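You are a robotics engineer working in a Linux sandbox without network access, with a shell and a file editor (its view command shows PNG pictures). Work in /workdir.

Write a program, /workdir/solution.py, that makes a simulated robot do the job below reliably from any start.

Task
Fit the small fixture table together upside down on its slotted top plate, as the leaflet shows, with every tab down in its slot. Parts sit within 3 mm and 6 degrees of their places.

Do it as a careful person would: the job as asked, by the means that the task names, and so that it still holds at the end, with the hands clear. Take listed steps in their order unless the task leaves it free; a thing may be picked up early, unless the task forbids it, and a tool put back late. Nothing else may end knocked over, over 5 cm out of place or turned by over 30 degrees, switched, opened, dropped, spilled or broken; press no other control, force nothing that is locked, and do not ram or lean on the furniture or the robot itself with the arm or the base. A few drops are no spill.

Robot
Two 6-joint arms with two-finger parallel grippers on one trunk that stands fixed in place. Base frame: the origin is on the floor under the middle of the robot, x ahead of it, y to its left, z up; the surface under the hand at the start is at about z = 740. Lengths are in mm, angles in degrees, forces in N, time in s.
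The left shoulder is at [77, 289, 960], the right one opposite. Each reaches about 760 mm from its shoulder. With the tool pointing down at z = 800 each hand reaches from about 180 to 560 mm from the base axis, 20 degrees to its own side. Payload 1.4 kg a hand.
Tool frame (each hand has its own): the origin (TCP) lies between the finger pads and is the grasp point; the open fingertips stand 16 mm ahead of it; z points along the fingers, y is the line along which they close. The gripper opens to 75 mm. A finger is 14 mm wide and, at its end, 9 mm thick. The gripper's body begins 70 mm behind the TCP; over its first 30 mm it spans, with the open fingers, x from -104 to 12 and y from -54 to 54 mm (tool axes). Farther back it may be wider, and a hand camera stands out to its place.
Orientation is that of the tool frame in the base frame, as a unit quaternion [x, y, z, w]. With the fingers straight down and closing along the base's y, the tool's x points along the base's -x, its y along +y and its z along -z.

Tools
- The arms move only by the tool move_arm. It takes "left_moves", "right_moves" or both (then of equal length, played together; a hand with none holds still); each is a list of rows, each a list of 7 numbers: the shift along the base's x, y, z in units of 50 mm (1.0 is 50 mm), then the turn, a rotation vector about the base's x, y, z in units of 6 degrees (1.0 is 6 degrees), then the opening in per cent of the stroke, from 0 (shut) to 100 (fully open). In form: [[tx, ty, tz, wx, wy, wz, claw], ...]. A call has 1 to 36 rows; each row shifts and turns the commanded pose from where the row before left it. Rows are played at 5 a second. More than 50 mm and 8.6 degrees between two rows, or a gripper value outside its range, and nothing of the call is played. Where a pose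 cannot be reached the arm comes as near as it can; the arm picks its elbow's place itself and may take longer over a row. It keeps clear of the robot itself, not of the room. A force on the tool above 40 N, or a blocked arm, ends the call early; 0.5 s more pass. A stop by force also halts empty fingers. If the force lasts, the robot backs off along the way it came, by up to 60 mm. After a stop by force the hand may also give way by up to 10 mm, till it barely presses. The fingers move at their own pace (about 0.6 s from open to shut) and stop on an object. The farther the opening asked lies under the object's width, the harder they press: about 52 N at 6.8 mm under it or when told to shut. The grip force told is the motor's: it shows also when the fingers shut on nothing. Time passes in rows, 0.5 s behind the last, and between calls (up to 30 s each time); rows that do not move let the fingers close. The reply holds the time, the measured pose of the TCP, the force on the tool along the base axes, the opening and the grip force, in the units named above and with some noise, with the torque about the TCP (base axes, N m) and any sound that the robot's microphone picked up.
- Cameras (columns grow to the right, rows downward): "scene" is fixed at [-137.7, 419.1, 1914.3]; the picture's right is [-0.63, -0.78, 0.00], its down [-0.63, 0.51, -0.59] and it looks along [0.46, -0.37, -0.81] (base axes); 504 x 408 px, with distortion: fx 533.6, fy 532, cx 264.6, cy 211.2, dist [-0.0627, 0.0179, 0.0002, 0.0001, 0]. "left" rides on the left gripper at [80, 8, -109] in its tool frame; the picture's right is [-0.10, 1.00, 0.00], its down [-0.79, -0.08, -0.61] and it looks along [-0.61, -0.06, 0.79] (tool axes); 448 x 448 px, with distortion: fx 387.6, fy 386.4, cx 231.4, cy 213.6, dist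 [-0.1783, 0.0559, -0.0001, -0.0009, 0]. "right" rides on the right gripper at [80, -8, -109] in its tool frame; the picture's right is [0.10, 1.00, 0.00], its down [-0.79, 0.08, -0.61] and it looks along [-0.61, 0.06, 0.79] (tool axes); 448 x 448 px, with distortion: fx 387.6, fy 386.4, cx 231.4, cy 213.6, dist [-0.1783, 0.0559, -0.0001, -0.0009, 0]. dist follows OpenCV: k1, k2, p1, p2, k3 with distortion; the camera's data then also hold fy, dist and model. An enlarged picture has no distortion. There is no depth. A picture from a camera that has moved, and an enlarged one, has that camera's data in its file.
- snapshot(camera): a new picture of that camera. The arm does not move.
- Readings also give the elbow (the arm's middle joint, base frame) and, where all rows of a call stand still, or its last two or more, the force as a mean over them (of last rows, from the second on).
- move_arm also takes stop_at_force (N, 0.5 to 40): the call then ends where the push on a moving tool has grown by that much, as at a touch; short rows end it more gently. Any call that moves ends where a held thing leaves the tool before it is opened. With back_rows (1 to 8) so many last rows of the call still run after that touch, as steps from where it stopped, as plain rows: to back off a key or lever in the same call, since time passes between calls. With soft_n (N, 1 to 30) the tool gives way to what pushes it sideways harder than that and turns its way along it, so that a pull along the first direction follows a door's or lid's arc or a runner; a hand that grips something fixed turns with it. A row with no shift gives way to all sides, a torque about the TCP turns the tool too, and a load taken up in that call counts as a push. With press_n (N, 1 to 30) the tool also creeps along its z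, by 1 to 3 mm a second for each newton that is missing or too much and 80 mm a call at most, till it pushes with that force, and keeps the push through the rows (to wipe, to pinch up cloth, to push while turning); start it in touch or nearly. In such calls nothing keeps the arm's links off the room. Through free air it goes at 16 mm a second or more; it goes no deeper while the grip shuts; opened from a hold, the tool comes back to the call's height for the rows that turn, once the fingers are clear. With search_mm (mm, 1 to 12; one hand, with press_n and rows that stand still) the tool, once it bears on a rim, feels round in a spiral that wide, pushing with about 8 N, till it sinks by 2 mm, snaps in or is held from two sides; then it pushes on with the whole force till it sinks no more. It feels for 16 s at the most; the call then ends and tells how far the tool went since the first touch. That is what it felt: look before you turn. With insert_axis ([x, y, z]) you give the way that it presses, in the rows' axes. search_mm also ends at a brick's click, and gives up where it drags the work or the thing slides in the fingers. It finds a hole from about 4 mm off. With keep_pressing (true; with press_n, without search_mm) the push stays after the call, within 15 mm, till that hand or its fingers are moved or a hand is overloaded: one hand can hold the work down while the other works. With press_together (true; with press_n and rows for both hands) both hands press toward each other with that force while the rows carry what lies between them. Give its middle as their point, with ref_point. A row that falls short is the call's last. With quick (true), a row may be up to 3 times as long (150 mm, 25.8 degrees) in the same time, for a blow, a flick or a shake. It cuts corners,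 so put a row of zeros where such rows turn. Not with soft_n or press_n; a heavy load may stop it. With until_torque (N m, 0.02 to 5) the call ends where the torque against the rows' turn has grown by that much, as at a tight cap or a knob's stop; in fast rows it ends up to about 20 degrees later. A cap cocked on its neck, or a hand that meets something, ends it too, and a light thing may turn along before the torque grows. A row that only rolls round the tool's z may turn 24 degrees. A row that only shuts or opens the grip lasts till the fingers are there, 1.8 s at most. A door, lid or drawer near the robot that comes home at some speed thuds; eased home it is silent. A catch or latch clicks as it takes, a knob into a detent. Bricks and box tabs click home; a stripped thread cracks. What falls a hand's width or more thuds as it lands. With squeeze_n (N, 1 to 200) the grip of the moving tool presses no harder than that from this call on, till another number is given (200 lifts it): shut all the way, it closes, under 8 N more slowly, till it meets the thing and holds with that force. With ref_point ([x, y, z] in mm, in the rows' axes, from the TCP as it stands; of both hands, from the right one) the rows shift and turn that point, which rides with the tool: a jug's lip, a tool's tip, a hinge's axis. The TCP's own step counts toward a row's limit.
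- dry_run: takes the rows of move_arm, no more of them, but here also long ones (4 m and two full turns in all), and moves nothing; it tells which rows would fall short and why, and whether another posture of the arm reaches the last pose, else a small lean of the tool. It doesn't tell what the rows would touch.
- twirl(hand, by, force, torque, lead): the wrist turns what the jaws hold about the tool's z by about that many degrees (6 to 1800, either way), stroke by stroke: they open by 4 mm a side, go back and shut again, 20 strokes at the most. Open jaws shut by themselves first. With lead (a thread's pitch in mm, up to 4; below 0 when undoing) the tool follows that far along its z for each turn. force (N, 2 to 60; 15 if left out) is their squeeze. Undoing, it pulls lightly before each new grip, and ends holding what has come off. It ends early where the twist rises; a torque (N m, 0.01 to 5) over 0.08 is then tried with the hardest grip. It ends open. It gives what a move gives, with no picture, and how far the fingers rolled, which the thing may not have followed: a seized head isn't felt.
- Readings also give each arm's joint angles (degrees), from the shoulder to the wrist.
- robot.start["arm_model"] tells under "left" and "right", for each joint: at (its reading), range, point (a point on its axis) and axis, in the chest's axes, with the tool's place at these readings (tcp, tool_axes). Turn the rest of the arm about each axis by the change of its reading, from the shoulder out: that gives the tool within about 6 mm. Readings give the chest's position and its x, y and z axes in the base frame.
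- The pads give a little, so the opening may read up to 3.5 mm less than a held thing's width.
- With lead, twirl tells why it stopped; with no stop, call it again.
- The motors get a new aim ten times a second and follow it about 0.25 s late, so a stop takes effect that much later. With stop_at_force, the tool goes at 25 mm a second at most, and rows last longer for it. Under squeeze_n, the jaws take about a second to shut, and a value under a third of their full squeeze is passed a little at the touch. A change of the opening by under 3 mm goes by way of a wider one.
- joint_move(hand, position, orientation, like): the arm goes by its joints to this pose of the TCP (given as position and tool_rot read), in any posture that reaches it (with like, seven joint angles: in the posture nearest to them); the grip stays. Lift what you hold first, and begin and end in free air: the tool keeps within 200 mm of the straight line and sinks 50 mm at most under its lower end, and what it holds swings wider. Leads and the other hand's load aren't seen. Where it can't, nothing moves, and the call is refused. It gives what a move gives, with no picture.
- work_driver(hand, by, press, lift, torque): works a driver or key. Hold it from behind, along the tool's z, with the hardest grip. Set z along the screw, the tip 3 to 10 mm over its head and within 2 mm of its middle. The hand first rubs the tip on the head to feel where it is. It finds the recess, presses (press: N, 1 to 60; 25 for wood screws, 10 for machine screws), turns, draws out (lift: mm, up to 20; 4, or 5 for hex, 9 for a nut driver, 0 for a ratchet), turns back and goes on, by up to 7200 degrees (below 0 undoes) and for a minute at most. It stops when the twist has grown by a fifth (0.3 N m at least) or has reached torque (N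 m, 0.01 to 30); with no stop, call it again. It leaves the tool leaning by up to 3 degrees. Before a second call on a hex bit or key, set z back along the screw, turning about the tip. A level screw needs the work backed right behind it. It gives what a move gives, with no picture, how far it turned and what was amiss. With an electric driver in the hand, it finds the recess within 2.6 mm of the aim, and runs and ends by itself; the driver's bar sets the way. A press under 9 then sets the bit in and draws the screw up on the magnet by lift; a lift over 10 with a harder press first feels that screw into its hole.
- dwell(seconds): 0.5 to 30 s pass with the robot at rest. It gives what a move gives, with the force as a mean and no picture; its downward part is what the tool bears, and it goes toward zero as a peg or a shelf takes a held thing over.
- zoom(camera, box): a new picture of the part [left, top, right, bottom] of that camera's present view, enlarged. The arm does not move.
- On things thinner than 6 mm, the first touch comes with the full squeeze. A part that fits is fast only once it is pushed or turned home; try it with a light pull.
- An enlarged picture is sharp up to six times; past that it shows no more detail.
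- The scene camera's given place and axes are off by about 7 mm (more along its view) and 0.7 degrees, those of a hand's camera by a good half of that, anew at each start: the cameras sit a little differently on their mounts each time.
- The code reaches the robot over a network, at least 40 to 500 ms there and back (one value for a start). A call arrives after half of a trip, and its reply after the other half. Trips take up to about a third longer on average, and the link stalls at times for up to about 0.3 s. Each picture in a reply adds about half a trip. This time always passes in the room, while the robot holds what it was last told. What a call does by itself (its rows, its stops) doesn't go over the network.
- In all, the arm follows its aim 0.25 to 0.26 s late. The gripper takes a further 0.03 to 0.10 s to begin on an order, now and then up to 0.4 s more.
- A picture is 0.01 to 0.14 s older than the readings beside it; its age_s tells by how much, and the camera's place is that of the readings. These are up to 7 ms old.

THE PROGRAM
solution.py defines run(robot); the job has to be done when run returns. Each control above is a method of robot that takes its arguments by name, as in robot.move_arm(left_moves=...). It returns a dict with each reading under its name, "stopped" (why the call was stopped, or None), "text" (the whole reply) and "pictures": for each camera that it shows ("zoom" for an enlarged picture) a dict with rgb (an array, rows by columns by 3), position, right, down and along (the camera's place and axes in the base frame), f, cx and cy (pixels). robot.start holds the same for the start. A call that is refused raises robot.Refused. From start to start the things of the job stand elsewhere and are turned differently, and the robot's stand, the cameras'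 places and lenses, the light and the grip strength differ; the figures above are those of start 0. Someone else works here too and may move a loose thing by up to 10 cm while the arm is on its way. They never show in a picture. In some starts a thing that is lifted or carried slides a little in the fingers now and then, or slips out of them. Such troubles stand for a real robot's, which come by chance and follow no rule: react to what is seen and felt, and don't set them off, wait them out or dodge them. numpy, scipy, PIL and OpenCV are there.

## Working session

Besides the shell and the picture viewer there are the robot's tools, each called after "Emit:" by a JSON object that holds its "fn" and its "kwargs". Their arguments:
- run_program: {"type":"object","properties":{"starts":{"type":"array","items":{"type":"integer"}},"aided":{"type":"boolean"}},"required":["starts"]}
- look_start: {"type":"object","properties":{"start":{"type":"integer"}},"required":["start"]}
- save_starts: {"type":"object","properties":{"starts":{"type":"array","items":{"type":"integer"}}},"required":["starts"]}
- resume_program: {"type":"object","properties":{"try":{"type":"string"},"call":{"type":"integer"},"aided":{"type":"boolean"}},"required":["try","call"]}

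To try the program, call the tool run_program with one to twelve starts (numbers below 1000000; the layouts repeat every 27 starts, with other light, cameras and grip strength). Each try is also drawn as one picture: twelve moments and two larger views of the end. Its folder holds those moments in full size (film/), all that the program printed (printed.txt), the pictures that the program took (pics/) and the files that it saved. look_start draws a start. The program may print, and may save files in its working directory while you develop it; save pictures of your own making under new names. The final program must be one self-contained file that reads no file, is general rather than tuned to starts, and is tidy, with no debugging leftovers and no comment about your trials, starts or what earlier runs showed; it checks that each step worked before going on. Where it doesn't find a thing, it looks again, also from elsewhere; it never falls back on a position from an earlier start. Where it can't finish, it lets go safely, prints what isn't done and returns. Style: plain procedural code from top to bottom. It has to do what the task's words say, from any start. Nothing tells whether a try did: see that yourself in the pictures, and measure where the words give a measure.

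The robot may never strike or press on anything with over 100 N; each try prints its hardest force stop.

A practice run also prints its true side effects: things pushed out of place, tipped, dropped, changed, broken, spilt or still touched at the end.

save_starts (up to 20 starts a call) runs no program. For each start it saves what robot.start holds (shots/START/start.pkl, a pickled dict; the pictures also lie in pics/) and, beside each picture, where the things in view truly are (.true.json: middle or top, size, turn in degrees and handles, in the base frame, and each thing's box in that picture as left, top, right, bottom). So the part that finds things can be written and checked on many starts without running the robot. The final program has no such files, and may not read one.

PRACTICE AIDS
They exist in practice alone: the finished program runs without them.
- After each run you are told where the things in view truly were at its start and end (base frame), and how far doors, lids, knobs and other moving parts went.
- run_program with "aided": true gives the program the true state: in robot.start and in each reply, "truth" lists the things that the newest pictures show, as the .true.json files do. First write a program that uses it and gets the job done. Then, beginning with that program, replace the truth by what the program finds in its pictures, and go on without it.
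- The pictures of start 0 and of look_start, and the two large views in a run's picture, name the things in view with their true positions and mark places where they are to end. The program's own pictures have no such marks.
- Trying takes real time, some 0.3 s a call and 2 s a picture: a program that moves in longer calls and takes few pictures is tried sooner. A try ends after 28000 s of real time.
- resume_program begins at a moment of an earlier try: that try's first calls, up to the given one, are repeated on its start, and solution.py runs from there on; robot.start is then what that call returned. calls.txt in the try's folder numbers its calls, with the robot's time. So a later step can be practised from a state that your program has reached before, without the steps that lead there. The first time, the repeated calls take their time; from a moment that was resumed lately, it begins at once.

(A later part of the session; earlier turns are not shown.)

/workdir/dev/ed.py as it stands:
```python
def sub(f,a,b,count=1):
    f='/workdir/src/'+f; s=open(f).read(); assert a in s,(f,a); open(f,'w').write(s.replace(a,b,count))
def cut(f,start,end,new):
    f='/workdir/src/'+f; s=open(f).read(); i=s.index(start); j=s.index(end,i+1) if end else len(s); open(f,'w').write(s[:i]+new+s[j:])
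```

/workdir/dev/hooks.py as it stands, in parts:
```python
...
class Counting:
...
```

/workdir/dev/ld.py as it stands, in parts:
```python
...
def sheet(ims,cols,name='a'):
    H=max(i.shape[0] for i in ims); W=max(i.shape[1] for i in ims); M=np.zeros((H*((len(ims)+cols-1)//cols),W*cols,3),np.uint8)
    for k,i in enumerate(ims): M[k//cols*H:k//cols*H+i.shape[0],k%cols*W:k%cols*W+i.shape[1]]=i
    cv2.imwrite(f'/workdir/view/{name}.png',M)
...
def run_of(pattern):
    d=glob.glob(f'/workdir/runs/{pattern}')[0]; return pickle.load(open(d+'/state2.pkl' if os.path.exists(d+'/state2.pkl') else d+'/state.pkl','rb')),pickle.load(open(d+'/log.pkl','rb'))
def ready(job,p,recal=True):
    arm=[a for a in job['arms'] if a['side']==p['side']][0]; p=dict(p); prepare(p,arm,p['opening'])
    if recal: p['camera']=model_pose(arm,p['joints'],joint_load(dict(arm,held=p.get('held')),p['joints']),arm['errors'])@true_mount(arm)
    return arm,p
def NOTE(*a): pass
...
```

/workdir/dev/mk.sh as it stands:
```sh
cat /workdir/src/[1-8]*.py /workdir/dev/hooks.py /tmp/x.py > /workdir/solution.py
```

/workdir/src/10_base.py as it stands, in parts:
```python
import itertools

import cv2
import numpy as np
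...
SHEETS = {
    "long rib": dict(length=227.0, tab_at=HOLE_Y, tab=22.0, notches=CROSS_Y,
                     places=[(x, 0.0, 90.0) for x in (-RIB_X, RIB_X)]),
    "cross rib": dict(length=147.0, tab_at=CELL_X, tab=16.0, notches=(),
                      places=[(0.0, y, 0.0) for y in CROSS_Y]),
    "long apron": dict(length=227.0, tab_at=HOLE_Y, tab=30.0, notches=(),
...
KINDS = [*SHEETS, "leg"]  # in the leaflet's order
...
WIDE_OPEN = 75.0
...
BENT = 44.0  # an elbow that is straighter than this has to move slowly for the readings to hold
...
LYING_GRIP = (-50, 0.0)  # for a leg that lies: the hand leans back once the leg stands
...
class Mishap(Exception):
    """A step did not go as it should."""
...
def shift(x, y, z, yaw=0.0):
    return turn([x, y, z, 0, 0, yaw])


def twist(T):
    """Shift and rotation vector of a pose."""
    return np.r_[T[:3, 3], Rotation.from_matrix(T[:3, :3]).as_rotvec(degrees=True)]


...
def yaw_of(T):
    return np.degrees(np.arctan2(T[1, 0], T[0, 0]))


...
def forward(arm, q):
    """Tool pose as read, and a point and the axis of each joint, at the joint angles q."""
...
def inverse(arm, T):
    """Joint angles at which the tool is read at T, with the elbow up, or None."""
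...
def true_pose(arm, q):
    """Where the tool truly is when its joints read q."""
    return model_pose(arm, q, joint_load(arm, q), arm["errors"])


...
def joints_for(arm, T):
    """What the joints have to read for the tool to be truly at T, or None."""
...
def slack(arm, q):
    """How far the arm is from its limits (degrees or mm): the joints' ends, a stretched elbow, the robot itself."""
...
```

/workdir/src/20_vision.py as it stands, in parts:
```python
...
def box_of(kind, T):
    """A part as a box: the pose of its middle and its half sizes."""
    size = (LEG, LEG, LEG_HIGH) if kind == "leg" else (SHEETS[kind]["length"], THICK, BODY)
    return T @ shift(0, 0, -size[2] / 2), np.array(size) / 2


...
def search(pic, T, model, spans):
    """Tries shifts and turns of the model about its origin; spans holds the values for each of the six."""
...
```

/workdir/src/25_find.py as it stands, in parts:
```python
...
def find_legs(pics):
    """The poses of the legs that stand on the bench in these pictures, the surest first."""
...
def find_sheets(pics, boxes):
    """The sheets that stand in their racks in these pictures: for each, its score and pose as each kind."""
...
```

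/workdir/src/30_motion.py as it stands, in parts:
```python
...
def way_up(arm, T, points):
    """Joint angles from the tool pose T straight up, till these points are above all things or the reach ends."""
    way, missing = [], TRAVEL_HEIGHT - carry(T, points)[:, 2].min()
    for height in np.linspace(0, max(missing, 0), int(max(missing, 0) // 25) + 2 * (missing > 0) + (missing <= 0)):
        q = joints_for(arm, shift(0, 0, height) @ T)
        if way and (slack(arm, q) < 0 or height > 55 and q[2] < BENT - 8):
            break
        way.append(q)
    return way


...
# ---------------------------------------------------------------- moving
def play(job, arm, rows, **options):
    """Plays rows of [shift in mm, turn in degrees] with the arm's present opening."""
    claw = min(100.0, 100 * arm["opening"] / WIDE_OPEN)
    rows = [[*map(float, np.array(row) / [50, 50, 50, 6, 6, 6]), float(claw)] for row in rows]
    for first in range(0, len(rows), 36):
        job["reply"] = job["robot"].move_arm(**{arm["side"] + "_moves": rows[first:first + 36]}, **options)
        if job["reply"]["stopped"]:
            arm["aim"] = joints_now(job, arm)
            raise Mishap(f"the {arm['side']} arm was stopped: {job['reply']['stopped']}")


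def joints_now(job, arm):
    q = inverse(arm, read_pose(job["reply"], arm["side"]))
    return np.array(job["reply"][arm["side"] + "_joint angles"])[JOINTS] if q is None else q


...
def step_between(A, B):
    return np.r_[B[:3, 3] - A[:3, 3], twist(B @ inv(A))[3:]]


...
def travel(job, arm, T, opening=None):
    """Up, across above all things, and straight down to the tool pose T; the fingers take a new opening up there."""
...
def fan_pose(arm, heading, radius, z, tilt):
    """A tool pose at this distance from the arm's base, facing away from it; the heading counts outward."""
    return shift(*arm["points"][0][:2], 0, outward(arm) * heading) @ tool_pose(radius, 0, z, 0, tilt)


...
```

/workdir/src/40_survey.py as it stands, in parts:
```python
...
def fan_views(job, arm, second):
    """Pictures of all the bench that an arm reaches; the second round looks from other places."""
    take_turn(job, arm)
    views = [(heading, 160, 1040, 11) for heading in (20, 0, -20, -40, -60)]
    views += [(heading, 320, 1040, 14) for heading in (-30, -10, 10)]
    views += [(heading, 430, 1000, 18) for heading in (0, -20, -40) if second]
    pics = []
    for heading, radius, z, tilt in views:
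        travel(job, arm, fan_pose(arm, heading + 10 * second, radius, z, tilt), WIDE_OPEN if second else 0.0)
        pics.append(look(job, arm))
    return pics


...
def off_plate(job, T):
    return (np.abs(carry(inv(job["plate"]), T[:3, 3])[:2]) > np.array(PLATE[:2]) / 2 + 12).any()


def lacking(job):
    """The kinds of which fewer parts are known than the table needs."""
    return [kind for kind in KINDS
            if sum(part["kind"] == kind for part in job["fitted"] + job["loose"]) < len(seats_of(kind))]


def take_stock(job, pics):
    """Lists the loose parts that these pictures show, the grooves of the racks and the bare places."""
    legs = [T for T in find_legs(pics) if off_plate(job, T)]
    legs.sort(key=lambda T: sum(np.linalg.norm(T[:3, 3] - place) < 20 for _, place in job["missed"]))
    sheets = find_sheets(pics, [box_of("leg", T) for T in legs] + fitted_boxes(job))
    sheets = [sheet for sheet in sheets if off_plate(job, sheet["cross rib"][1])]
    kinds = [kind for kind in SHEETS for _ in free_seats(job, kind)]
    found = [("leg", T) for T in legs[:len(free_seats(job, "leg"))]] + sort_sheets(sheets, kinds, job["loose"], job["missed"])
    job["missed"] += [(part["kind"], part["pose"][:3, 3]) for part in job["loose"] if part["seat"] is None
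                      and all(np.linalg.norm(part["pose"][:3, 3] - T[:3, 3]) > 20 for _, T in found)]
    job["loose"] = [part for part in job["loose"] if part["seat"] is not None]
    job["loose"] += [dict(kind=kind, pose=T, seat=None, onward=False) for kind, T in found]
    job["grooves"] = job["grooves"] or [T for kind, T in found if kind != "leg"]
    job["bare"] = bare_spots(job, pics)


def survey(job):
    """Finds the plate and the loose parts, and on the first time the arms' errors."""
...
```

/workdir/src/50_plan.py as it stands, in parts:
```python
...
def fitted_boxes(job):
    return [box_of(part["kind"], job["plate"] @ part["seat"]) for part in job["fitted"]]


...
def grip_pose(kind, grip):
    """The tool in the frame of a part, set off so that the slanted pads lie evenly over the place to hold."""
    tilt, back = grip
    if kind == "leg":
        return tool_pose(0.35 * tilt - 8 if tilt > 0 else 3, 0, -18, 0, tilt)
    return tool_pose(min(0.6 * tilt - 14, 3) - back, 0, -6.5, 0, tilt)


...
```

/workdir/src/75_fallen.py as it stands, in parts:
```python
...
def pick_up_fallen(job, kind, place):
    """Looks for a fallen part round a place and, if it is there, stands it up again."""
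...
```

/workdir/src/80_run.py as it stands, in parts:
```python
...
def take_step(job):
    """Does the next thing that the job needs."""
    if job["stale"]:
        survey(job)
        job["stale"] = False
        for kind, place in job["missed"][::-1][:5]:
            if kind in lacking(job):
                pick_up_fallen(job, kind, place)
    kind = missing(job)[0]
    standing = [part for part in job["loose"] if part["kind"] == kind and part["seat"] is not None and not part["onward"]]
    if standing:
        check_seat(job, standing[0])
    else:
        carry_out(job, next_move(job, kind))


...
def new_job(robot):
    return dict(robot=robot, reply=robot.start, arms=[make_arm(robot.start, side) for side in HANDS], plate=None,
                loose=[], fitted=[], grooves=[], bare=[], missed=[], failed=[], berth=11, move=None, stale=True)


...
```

```bash
cd /workdir; awk '$2>170 && $2<203' runs/053_start5/calls.txt | tr '\n' ';'; echo; awk '$2>378 && $2<403' runs/053_start22/calls.txt | tr '\n' ';'; python3 - <<'E'
exec(open('/workdir/dev/ld.py').read())
job,L=run_of('053_start22'); a=job['arms'][0]; print(a['aim'].round(),a['errors'][:6].round(1)); T,P,_=forward(a,a['aim']); print(twist(T),P.round())
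job,L=run_of('053_start5'); a=job['arms'][0]; print(a['errors'][:6].round(1))
for p in L[:8]+L[30:42]: print(p['n'],p['t'],p['side'],p['joints'].round(),round(slack(a,p['joints']),1))
E
```

```text
67 176.9 s move_arm;68 177.9 s move_arm;69 179.5 s move_arm;70 181.8 s move_arm;71 183.1 s move_arm;72 186.7 s move_arm;73 186.8 s snapshot;74 188.9 s move_arm;75 189.1 s snapshot;76 190.3 s move_arm;77 192.6 s move_arm;78 195.5 s move_arm;79 195.6 s snapshot;80 197.2 s move_arm;81 197.3 s snapshot;82 199.8 s move_arm;83 199.9 s snapshot;84 201.3 s move_arm;85 202.4 s move_arm;
164 379.3 s move_arm;165 381.5 s move_arm;166 382.7 s move_arm;167 397.3 s move_arm;168 398.9 s move_arm;169 400.6 s move_arm;170 402.1 s move_arm;[-40.   9.  95.  78.  89.  -1.] [ 0.8 -1.   0.2 -0.3  1.4  2.3]
[ 261.65  466.91  982.38   60.12 -168.55    2.72] [[  60.  300.  919.]
 [  75.  313.  960.]
 [ 106.  339. 1221.]
 [ 298.  502. 1221.]
 [ 327.  526. 1146.]
 [ 297.  499. 1112.]]
[ 3.  -0.9 -0.7 -4.7 -1.8 -2.4]
0 5.5 left [-20. -23. 106.  84.  90.   0.] 4.4
1 7.6 left [  0. -23. 106.  84.  90.  -0.] 4.1
2 9.8 left [ 20. -23. 107.  84.  90.  -0.] 4.0
3 12.0 left [ 40. -23. 107.  84.  90.  -0.] 3.9
4 14.2 left [ 60. -23. 107.  84.  90.  -0.] 4.0
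5 17.5 left [31.  9. 79. 77. 90.  1.] 11.0
6 19.7 left [10.  9. 79. 76. 90.  0.] 11.8
7 21.9 left [-10.   8.  79.  76.  90.   0.] 11.6
30 186.7 left [-19.   8. 119.  49.  88. -17.] 39.2
31 188.9 left [-16.   7. 120.  49.  90.   1.] 39.3
32 195.5 left [-23. -22. 109.  87.  91.   3.] 0.6
33 197.2 left [-13. -22. 109.  88.  91.   2.] 0.4
34 199.8 left [ 13. -23. 109.  88.  91.   2.] 0.4
35 207.1 left [-23. -22. 112.  86.  92.   3.] 2.2
36 209.3 left [ -4. -22. 109.  87.  91.   1.] 1.0
37 211.4 left [ 16. -22. 109.  88.  91.   1.] 0.3
38 213.6 left [ 36. -22. 109.  88.  91.   2.] 0.1
39 215.8 left [ 56. -22. 109.  88.  92.   2.] 0.1
40 218.8 left [27.  9. 80. 82. 92.  3.] 6.0
41 220.9 left [ 7. 10. 80. 81. 92.  3.] 7.0
```

```bash
cd /workdir; python3 - <<'E'
exec(open('/workdir/dev/ld.py').read())
job,L=run_of('053_start22'); a=job['arms'][0]
for yaw in (90,0,-90,180):
    for h in (0,20,60,105,140):
        T=shift(316,341,830+h,yaw)@grip_pose('leg',LYING_GRIP); q=joints_for(a,T)
        if q is not None: print(yaw,h,q.round(),round(slack(a,q),1),forward(a,q)[1][3:].round().ravel())
E
cat > /tmp/x.py <<'E'
def run(robot):
    import re
    job=new_job(Counting(robot)); arm=job['arms'][0]
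    for yaw in (90,-90):
        T=shift(316,341,990,yaw)@grip_pose('leg',LYING_GRIP); A=forward(arm,arm['aim'])[0]; B=forward(arm,joints_for(arm,T))[0]; s=step_between(A,B)/[50,50,50,6,6,6]
        print(yaw,robot.dry_run(left_moves=[[*map(float,s),40]]+[[0,0,-0.2,0,0,0,40]]*16)['text'])
    travel(job,arm,fan_pose(arm,20,160,1040,11))
    play(job,arm,[[0,0,8,0,0,0]]*4+[[0,-10,0,0,0,0]]*6); r=job['reply']; print({k:v for k,v in r.items() if not k.startswith('right') and k not in('text','pictures')})
E
sh dev/mk.sh
```

```text
90 0 [-39.  47. 108.  61.  52.  38.] 26.6 [348. 531. 941. 338. 523. 858. 314. 476. 859.]
90 20 [-39.  44. 108.  65.  52.  38.] 23.4 [349. 531. 961. 339. 523. 878. 315. 476. 880.]
90 60 [-39.  38. 108.  72.  52.  38.] 16.5 [ 349.  531. 1001.  339.  523.  918.  315.  476.  920.]
90 105 [-39.  32. 105.  80.  52.  38.] 8.0 [ 350.  531. 1047.  340.  524.  964.  316.  476.  965.]
90 140 [-39.  28. 102.  87.  52.  38.] 1.1 [ 351.  531. 1082.  341.  524.  999.  317.  476. 1000.]
0 0 [-6. 67. 70. 94. 93. -6.] -6.4 [532. 353. 927. 499. 350. 850. 447. 345. 858.]
0 20 [-6. 64. 70. 97. 93. -6.] -8.8 [532. 353. 947. 500. 349. 870. 448. 345. 878.]
0 60 [ -6.  59.  70. 102.  93.  -6.] -14.1 [533. 353. 987. 500. 349. 910. 448. 345. 919.]
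0 105 [ -6.  55.  67. 109.  93.  -6.] -21.0 [ 533.  353. 1033.  501.  349.  955.  449.  345.  964.]
0 140 [ -6.  53.  63. 115.  93.  -6.] -27.1 [ 534.  353. 1068.  501.  349.  990.  449.  345.  999.]
-90 0 [ 24.  40. 124.  45. 132. -57.] 43.4 [350. 171. 946. 350. 171. 862. 317. 212. 858.]
-90 20 [ 24.  36. 123.  48. 132. -57.] 39.6 [350. 171. 966. 351. 171. 882. 317. 212. 878.]
-90 60 [ 24.  29. 122.  57. 132. -57.] 31.3 [ 351.  171. 1007.  352.  171.  923.  318.  212.  918.]
-90 105 [ 24.  22. 119.  66. 133. -57.] 21.6 [ 352.  171. 1052.  353.  171.  968.  319.  211.  964.]
-90 140 [ 24.  18. 116.  74. 133. -57.] 13.8 [ 352.  171. 1088.  353.  170. 1004.  320.  211.  999.]
180 0 [ -24.   61.  185. -113.   72.  162.] -44.3 [106. 320. 935. 180. 352. 912. 182. 341. 860.]
180 20 [-23.  35. 187. -89.  72. 162.] -44.4 [107. 320. 954. 182. 353. 932. 183. 341. 880.]
180 60 [-23. -27. 183. -23.  72. 162.] -44.5 [111. 322. 996. 185. 354. 975. 188. 343. 923.]
180 105 [-23. -50. 174.   9.  72. 163.] -44.6 [ 111.  322. 1044.  185.  353. 1023.  188.  343.  971.]
180 140 [-23. -55. 166.  21.  72. 163.] -44.7 [ 111.  321. 1079.  185.  353. 1058.  188.  342. 1006.]
```

Emit:
{"fn": "run_program", "kwargs": {"starts": [22]}}

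```text
start 22: the program ran to its end; ended at 5 s after 4 calls; force stops 0; side effects: none; picture: runs/054_start22/film.png
truly, at the start (base frame, mm): long rib middle [504.0, 357.0, 767.0], turned 0.0 degrees; long rib middle [504.0, 311.0, 767.0], turned 0.0 degrees; cross rib middle [544.0, -75.0, 767.0], turned 0.0 degrees; cross rib middle [544.0, -115.0, 767.0], turned 0.0 degrees; cross rib middle [544.0, -155.0, 767.0], turned 0.0 degrees; cross rib middle [544.0, -195.0, 767.0], turned 0.0 degrees; long apron middle [504.0, 449.0, 767.0], turned 0.0 degrees; long apron middle [504.0, 403.0, 767.0], turned 0.0 degrees; short apron middle [544.0, -235.0, 767.0], turned 0.0 degrees; short apron middle [544.0, -275.0, 767.0], turned 0.0 degrees; square leg middle [614.0, -13.0, 785.0], turned -76.0 degrees; square leg middle [354.0, -194.0, 785.0], turned 26.0 degrees; square leg middle [439.0, -332.0, 785.0], turned 141.0 degrees; square leg middle [321.0, 17.0, 785.0], turned -70.0 degrees; drive roll middle [409.0, -525.0, 746.0], turned -90.0 degrees; slotted top plate middle [489.0, 110.0, 743.0], turned -90.0 degrees
truly, at the end (base frame, mm): long rib middle [504.0, 357.0, 767.0], turned 0.0 degrees; long rib middle [504.0, 311.0, 767.0], turned 0.0 degrees; cross rib middle [544.0, -75.0, 767.0], turned 0.0 degrees; cross rib middle [544.0, -115.0, 767.0], turned 0.0 degrees; cross rib middle [544.0, -155.0, 767.0], turned 0.0 degrees; cross rib middle [544.0, -195.0, 767.0], turned 0.0 degrees; long apron middle [504.0, 449.0, 767.0], turned 0.0 degrees; long apron middle [504.0, 403.0, 767.0], turned 0.0 degrees; short apron middle [544.0, -235.0, 767.0], turned 0.0 degrees; short apron middle [544.0, -275.0, 767.0],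 turned 0.0 degrees; square leg middle [614.0, -13.0, 785.0], turned -76.0 degrees; square leg middle [354.0, -194.0, 785.0], turned 26.0 degrees; square leg middle [439.0, -332.0, 785.0], turned 141.0 degrees; square leg middle [321.0, 17.0, 785.0], turned -70.0 degrees; drive roll middle [409.0, -525.0, 746.0], turned -90.0 degrees; drive roll middle [409.0, -605.0, 746.0], turned -90.0 degrees
90 left hand would fall short: row 1, 2 (row 1: joint 4 at its end (1 is at the shoulder); short by 25.0 mm and 16.0 degrees; another posture of the arm reaches the last pose)
-90 every row is in reach
{'stopped': None, 't': 4.8, 'left_position': [214.0, 357.5, 1064.6], 'left_tool_rot': [-0.172, 0.979, 0.022, 0.108], 'left_force': [-1.0, -1.5, -1.8], 'left_ft_torque': [0.02, -0.01, -0.01], 'left_gripper_width': 75.1, 'left_gripper_force': 0.1, 'left_joint angles': [-20.2, -21.3, 0.0, 101.0, 87.6, 90.3, -0.2], 'left_elbow': [-11.0, 275.7, 1205.6], 'left hand out of reach, approached as far as the arm can': 'row 3 (row 3: joint 4 at its end (1 is at the shoulder); short by 5.0 mm and 0.0 degrees)', "left joints allow a turn about the tool's z of": [40.0, -40.0], 'chest position': [0.1, -0.0, 960.0], 'chest axes': [[1.0, 0.0, 0.0], [0.0, 1.0, 0.0], [0.0, 0.0, 1.0]]}
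```

```bash
cd /workdir; cat > /tmp/e.py <<'E'
exec(open('/workdir/dev/ed.py').read())
sub('10_base.py','import itertools\n','import itertools\nimport re\n')
cut('30_motion.py','def play(','def joints_now','''def play(job, arm, rows):
    """Plays rows of [shift in mm, turn in degrees] with the arm's present opening."""
    claw, shortfalls = min(100.0, 100 * arm["opening"] / WIDE_OPEN), 0
    rows = [[*map(float, np.array(row) / [50, 50, 50, 6, 6, 6]), float(claw)] for row in rows]
    while rows:
        reply = job["reply"] = job["robot"].move_arm(**{arm["side"] + "_moves": rows[:36]})
        short = re.search(r"\\(row (\\d+): .*short by", reply["text"])  # such a row ends its call
        shortfalls += bool(short)
        if short: NOTE(job, "SHORT", None, None, None, reply["text"][short.start():short.end() + 25], len(rows), joints_now(job, arm))
        if reply["stopped"] or shortfalls > 2:
            arm["aim"] = joints_now(job, arm)
            raise Mishap(f"the {arm['side']} arm was stopped: {reply['stopped'] or 'out of reach'}")
        rows = rows[int(short[1]) if short else 36:]


''')
sub('30_motion.py','height > 55 and q[2] < BENT - 8)','height > 55 and (q[2] < BENT - 8 or q[3] > 83))')
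sub('40_survey.py','''        travel(job, arm, fan_pose(arm, heading + 10 * second, radius, z, tilt), WIDE_OPEN if second else 0.0)
''','''        q = inverse(arm, fan_pose(arm, heading + 10 * second, radius, z, tilt))
        travel(job, arm, true_pose(arm, q), WIDE_OPEN if second else 0.0)
''')
sub('40_survey.py','''    sheets = find_sheets(pics, [box_of("leg", T) for T in legs] + fitted_boxes(job))
    sheets = [sheet for sheet in sheets if off_plate(job, sheet["cross rib"][1])]
''','''    seated = [box_of(part["kind"], job["plate"] @ part["seat"]) for part in job["fitted"] + job["loose"]
              if part["seat"] is not None]
    sheets = [sheet for sheet in find_sheets(pics, [box_of("leg", T) for T in legs] + seated)
              if job["missed"] or off_plate(job, sheet["cross rib"][1])]
''')
sub('80_run.py','''        survey(job)
        job["stale"] = False
        for kind, place in job["missed"][::-1][:5]:
            if kind in lacking(job):
                pick_up_fallen(job, kind, place)
''','''        look_for_fallen(job, SHEETS)
        survey(job)
        job["stale"] = False
        look_for_fallen(job, KINDS)
''')
s=open('/workdir/src/75_fallen.py').read()+'''

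def look_for_fallen(job, kinds):
    """Searches where parts of these kinds were last missed, as long as one is lacking."""
    for kind, place in job["missed"][::-1][:4]:
        if kind in kinds and kind in lacking(job):
            pick_up_fallen(job, kind, place)
'''
open('/workdir/src/75_fallen.py','w').write(s)
E
python3 /tmp/e.py; cat > /tmp/t.py <<'E'
__name__='x'
exec(open('/workdir/dev/ld.py').read())
for run,a,b in (('053_start5',-60,-11),('053_start1',-38,None),('044_start139',70,108),('044_start136',-38,None),('039_start113',44,82),('053_start3',32,70)):
    job,L=run_of(run); pics=[ready(job,p)[1] for p in L[a:b] if not p['held']]
    legs = [T for T in find_legs(pics) if off_plate(job, T)]
    seated = [box_of(part["kind"], job["plate"] @ part["seat"]) for part in job["fitted"] + job["loose"] if part["seat"] is not None]
    sheets = find_sheets(pics, [box_of("leg", T) for T in legs] + seated)
    print(run,len(pics),len(job['fitted']),[T[:2,3].round() for T in legs])
    for s in sheets: print('  ',s['cross rib'][1][:2,3].round(),round(yaw_of(s['cross rib'][1])),' '.join('%.2f'%s[k][0] for k in SHEETS),'' if off_plate(job,s['cross rib'][1]) else 'ON')
E
python3 /tmp/t.py
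```

```text
053_start5 49 0 [array([559.,  68.]), array([236., -83.]), array([ 336., -446.])]
   [ 435. -181.] -4 0.37 0.43 0.43 0.43 
   [ 438. -141.] -4 0.41 0.48 0.48 0.48 
   [440. -99.] -4 0.20 0.62 0.38 0.41 
   [ 434. -221.] -4 0.35 0.40 0.40 0.40 
   [394. 429.] -4 0.55 0.46 0.64 0.46 
   [ 425. -258.] -3 0.25 0.47 0.36 0.60 
   [ 434. -301.] -4 0.35 0.38 0.38 0.38 
   [446.  51.] -26 0.43 0.48 0.52 0.49 ON
   [464. 287.] -3 0.61 0.39 0.39 0.39 
   [468. 333.] -4 0.59 0.36 0.36 0.36 
053_start1 38 0 [array([330., -60.]), array([314.,  57.]), array([ 363., -172.]), array([ 270., -272.])]
   [ 488. -121.] -3 0.06 0.63 0.19 0.50 
   [490. -84.] -3 0.05 0.67 0.21 0.46 
   [ 489. -245.] -3 0.40 0.47 0.48 0.48 
   [490. -44.] -3 0.19 0.57 0.33 0.41 
   [511. 480.] -3 0.49 0.46 0.56 0.46 
   [518. 434.] -4 0.23 0.23 0.27 0.24 
   [ 490. -206.] -2 0.33 0.47 0.43 0.64 
   [517. 342.] -3 0.57 0.39 0.40 0.39 
   [428. 391.] -3 0.82 0.47 0.50 0.44 
   [427. 348.] 1 0.17 0.26 0.14 0.24 
044_start139 38 7 [array([290., -67.]), array([ 289., -130.]), array([ 516., -434.]), array([ 329., -458.])]
   [ 496. -295.] -1 0.39 0.45 0.46 0.48 
   [ 495. -335.] -1 0.38 0.45 0.46 0.51 
   [513.  92.] 89 0.46 0.38 0.57 0.39 ON
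   [439.  81.] -1 0.26 0.47 0.23 0.42 ON
   [438.  28.] -1 0.08 0.30 0.11 0.29 ON
   [443. 133.] -1 0.23 0.29 0.27 0.27 ON
   [430. -28.] -1 0.13 0.29 0.14 0.29 ON
   [476.  93.] -91 0.58 0.41 0.59 0.40 ON
   [426. 186.] -3 0.22 0.28 0.28 0.28 ON
044_start136 38 13 []
   [365. 156.] 88 0.21 0.22 0.24 0.24 ON
   [435. 114.] -3 0.21 0.25 0.23 0.25 ON
   [443.  62.] -3 0.11 0.20 0.12 0.20 ON
   [515. 131.] 87 0.28 0.33 0.33 0.35 ON
   [444. 170.] -1 0.20 0.22 0.22 0.22 ON
   [477. 142.] 88 0.38 0.37 0.36 0.37 ON
   [448. 260.] -3 0.26 0.31 0.31 0.31 ON
   [402. 150.] 88 0.28 0.30 0.30 0.30 ON
039_start113 38 1 [array([560.,  67.]), array([236., -84.]), array([ 337., -448.])]
   [473. 425.] -3 0.55 0.41 0.64 0.41 
   [ 437. -182.] -4 0.38 0.44 0.44 0.44 
   [ 440. -142.] -4 0.34 0.55 0.47 0.47 
   [ 442. -100.] -4 0.19 0.66 0.37 0.42 
   [471. 378.] -3 0.39 0.45 0.45 0.45 
   [ 435. -223.] -4 0.21 0.51 0.31 0.46 
   [ 427. -260.] -3 0.24 0.47 0.35 0.61 
   [ 425. -300.] -3 0.24 0.46 0.34 0.58 
   [434.  93.] 86 0.33 0.29 0.34 0.24 ON
053_start3 38 0 [array([ 372., -117.]), array([371., -60.]), array([292.,  42.]), array([309., 101.])]
   [ 497. -155.] 0 0.11 0.69 0.26 0.51 
   [ 497. -114.] 0 0.21 0.68 0.39 0.45 
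   [ 503. -275.] 0 0.40 0.48 0.48 0.60 
   [ 497. -196.] 0 0.15 0.69 0.33 0.47 
   [497. -74.] 0 0.09 0.68 0.28 0.46 
   [497. 404.] 0 0.41 0.46 0.48 0.47 
   [497. 450.] 0 0.45 0.44 0.53 0.44 
   [610. 312.] 0 0.47 0.30 0.30 0.30 
   [610. 358.] 1 0.42 0.30 0.30 0.28 
```

```bash
cd /workdir; ls; wc -l src/*; cat src/40_survey.py
```

```text
dev
log.txt
old
pics
runs
shots
solution.py
src
start0
view
   234 src/10_base.py
   205 src/20_vision.py
   257 src/25_find.py
    78 src/27_lying.py
   187 src/30_motion.py
   188 src/40_survey.py
   149 src/50_plan.py
   148 src/60_pick.py
   235 src/70_fit.py
   217 src/75_fallen.py
   167 src/80_run.py
  2065 total


# ---------------------------------------------------------------- looking round
def within_reach(arm, T):
    """The tool pose T, drawn towards the arm as far as need be."""
    back = shift(0, 0, 0, bearing(arm, T[:3, 3]))[:3, 0]
    for distance in range(0, 300, 15):
        if at_ease(arm, shift(*(-distance * back)) @ T):
            return shift(*(-distance * back)) @ T
    return None


def fan_views(job, arm, second):
    """Pictures of all the bench that an arm reaches; the second round looks from other places."""
    take_turn(job, arm)
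    views = [(heading, 160, 1040, 11) for heading in (20, 0, -20, -40, -60)]
    views += [(heading, 320, 1040, 14) for heading in (-30, -10, 10)]
    views += [(heading, 430, 1000, 18) for heading in (0, -20, -40) if second]
    pics = []
    for heading, radius, z, tilt in views:
        q = inverse(arm, fan_pose(arm, heading + 10 * second, radius, z, tilt))
        travel(job, arm, true_pose(arm, q), WIDE_OPEN if second else 0.0)
        pics.append(look(job, arm))
    return pics


def sight_plate(job, arm, pic):
    """Notes where a picture shows the plate, if it does."""
    seen = find_plate(pic)
    if seen is None:
        return False
    if job["plate"] is None:
        job["plate"] = level(pic["camera"] @ seen, BENCH + PLATE[2])
    if (pic["camera"] @ seen)[:3, 0] @ job["plate"][:3, 0] < 0:
        seen = seen @ shift(0, 0, 0, 180)
    arm["sights"].append((pic["joints"], joint_load(arm, pic["joints"]), seen))
    return True


def forget_sights(job):
    """Has the next survey find the plate anew, as long as it is bare."""
    for arm in job["arms"] if not job["fitted"] else []:
        arm["sights"] = []


def calibrate(job):
    """Fits the plate's place and both arms' errors to all sights of the plate."""
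    def misses(x):
        plate, out = shift(x[0], x[1], BENCH + PLATE[2], x[2]), [x[3:]]
        for arm, errors in zip(job["arms"], x[3:].reshape(2, -1) * ERROR_SPREAD):
            mount = arm["mount"] @ turn(errors[16:])
            if arm["tips"] is not None:
                tips = carry(inv(mount), FINGERTIPS)
                out.append(np.ravel(tips[:, :2] / tips[:, 2:] - arm["tips"]) / 0.002)
            for q, load, seen in arm["sights"]:
                camera = model_pose(arm, q, load, errors) @ mount
                spread = np.array([0.5, 0.5, 0.7, 0.25, 0.25, 0.15]) * max(1, np.linalg.norm(seen[:3, 3]) / 280) ** 2
                out.append(twist(inv(plate) @ camera @ seen) / spread)
        return np.concatenate(out)
    first = np.r_[job["plate"][:2, 3], yaw_of(job["plate"]), np.ravel([arm["errors"] / ERROR_SPREAD for arm in job["arms"]])]
    x = least_squares(misses, first, method="lm", max_nfev=200).x
    if np.abs(misses(x)).max() > 5:
        forget_sights(job)
        raise Mishap("the sights of the plate don't agree")
    job["plate"] = shift(x[0], x[1], BENCH + PLATE[2], x[2])
    for arm, errors in zip(job["arms"], x[3:].reshape(2, -1) * ERROR_SPREAD):
        arm["errors"] = errors


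def study_plate(job, arm):
    """Looks at the plate from several sides, to learn the arm's errors."""
    take_turn(job, arm)
    pics = []
    for heading, back, z, tilt in ((0, 80, 920, 10), (0, 130, 885, 35), (-65, 50, 885, 12), (-30, 40, 885, 28),
                                   (30, 40, 885, 28), (65, 50, 885, 12)):
        middle = job["plate"][:3, 3]
        T = within_reach(arm, shift(*middle[:2], 0, bearing(arm, middle) + heading) @ tool_pose(-back, 0, z, 0, tilt))
        if T is not None:
            travel(job, arm, T, WIDE_OPEN)
            pics.append(look(job, arm))
            if sight_plate(job, arm, pics[-1]) and len(arm["sights"]) < 4:
                calibrate(job)
    if len(pics) > 2:
        arm["tips"] = find_fingertips(arm, pics)
    calibrate(job)


def bare_spots(job, pics):
    """Places on the bench around which some picture shows nothing but the bench's own colour."""
    step = 8
    cells = np.mgrid[150:720:step, -640:640:step].transpose(1, 2, 0)
    points = np.dstack([cells, np.full(cells.shape[:2], BENCH)])
    around = np.abs(carry(inv(job["plate"]), points)[..., :2]) - np.array(PLATE[:2]) / 2
    around = (around.max(2) > 12) & (around.max(2) < 60)
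    bare = np.zeros(cells.shape[:2], bool)
    for side in HANDS:
        views = []
        for pic in [pic for pic in pics if pic["side"] == side]:
            pixels = project(pic, carry(inv(pic["camera"]), points))
            red, green, blue = (np.log(sample(colour, pixels)) for colour in pic["colours"])
            views.append((np.dstack([red - green, blue - green, green / 7]), in_sight(pic, pixels)))
        known = np.vstack([tints[seen & around] for tints, seen in views] + [np.zeros((0, 3))])
        for tints, seen in views if len(known) else []:
            bare |= seen & (np.abs(tints - np.median(known, 0)) < 0.045).all(2)
    disc = cv2.getStructuringElement(cv2.MORPH_ELLIPSE, (11, 11))
    bare = cv2.erode(bare.astype(np.uint8), disc, borderValue=0) > 0
    return cells[::3, ::3][bare[::3, ::3]].astype(float)


def off_plate(job, T):
    return (np.abs(carry(inv(job["plate"]), T[:3, 3])[:2]) > np.array(PLATE[:2]) / 2 + 12).any()


def lacking(job):
    """The kinds of which fewer parts are known than the table needs."""
    return [kind for kind in KINDS
            if sum(part["kind"] == kind for part in job["fitted"] + job["loose"]) < len(seats_of(kind))]


def take_stock(job, pics):
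    """Lists the loose parts that these pictures show, the grooves of the racks and the bare places."""
    legs = [T for T in find_legs(pics) if off_plate(job, T)]
    legs.sort(key=lambda T: sum(np.linalg.norm(T[:3, 3] - place) < 20 for _, place in job["missed"]))
    seated = [box_of(part["kind"], job["plate"] @ part["seat"]) for part in job["fitted"] + job["loose"]
              if part["seat"] is not None]
    sheets = [sheet for sheet in find_sheets(pics, [box_of("leg", T) for T in legs] + seated)
              if job["missed"] or off_plate(job, sheet["cross rib"][1])]
    kinds = [kind for kind in SHEETS for _ in free_seats(job, kind)]
    found = [("leg", T) for T in legs[:len(free_seats(job, "leg"))]] + sort_sheets(sheets, kinds, job["loose"], job["missed"])
    job["missed"] += [(part["kind"], part["pose"][:3, 3]) for part in job["loose"] if part["seat"] is None
                      and all(np.linalg.norm(part["pose"][:3, 3] - T[:3, 3]) > 20 for _, T in found)]
    job["loose"] = [part for part in job["loose"] if part["seat"] is not None]
    job["loose"] += [dict(kind=kind, pose=T, seat=None, onward=False) for kind, T in found]
    job["grooves"] = job["grooves"] or [T for kind, T in found if kind != "leg"]
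    job["bare"] = bare_spots(job, pics)


def survey(job):
    """Finds the plate and the loose parts, and on the first time the arms' errors."""
    pics = []
    for second in (False, True):
        for arm in sorted(job["arms"], key=lambda arm: arm["parked"]):
            views = fan_views(job, arm, second)
            pics += views
            if len(arm["sights"]) < 5:
                for pic in views:
                    sight_plate(job, arm, pic)
                if job["plate"] is not None:
                    calibrate(job)
                    study_plate(job, arm)
        if all(len(arm["sights"]) >= 5 for arm in job["arms"]):
            for pic in pics:
                arm = job["arms"][HANDS.index(pic["side"])]
                pic["camera"] = true_pose(arm, pic["joints"]) @ true_mount(arm)
            take_stock(job, pics)
            if second or not lacking(job):
                return
    raise Mishap("the plate was not found")


def see_plate(job, arm, pic):
    """Sets the plate, with what stands in it, where a picture shows it; False if it doesn't show it well."""
    eye, plate = pic["camera"][:3, 3], level(job["plate"], BENCH + PLATE[2])
    boxes = [box_of(part["kind"], plate @ part["seat"]) for part in job["fitted"]] + loose_boxes(job)
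    if arm["held"]:
        boxes.append(box_of(arm["held"]["kind"], pic["camera"] @ arm["held"]["seen"]))
    model = moved(plate, PLATE_MODEL)
    rows = [model[unblocked(model[:, :3], eye, boxes, 2.5)]]
    for i, part in enumerate(job["fitted"]):
        if part["kind"] != "leg":
            top = moved(plate @ part["seat"], top_model(part["kind"], 6))
            steep = eye[2] - top[:, 2] > 0.14 * np.linalg.norm(eye - top[:, :3], axis=1)
            rows.append(top[steep & unblocked(top[:, :3], eye, boxes[:i] + boxes[i + 1:], -0.3)
                            & unblocked(top[:, :3] + [0, 0, 3], eye, boxes, 2)])
    pivot = shift(*(pic["camera"] @ inv(true_mount(arm)))[:2, 3], BENCH + 25)
    model, prior = moved(inv(pivot), np.vstack(rows)), inv(pic["camera"]) @ pivot
    model = model[in_sight(pic, project(pic, carry(prior, model[:, :3])), -60)]
    for reach, turned, least in ((5, 0, 45), (20, 6, 70)):
        if len(model) < least:
            break
        spans = [span(reach, 1 + reach // 20)] * 2 + [span(2, 2), [0], [0], span(turned, 1.5)]
        seen, share, count, doubt = refine(pic, search(pic, prior, model[::2], spans), model, prior,
                                           [reach, reach, 1.3, 0.25, 0.25, 0.5 + turned])
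        NOTE(job, "plate" + "?" * (not (share > 0.6 and count > least and doubt[:3].max() < 1.1)), pic, seen, model, "%.2f %d" % (share, count), twist(inv(prior) @ seen), doubt[:3])
        if share > 0.6 and count > least and doubt[:3].max() < 1.1:
            job["plate"] = pic["camera"] @ seen @ inv(pivot) @ plate
            return True
    return False
```

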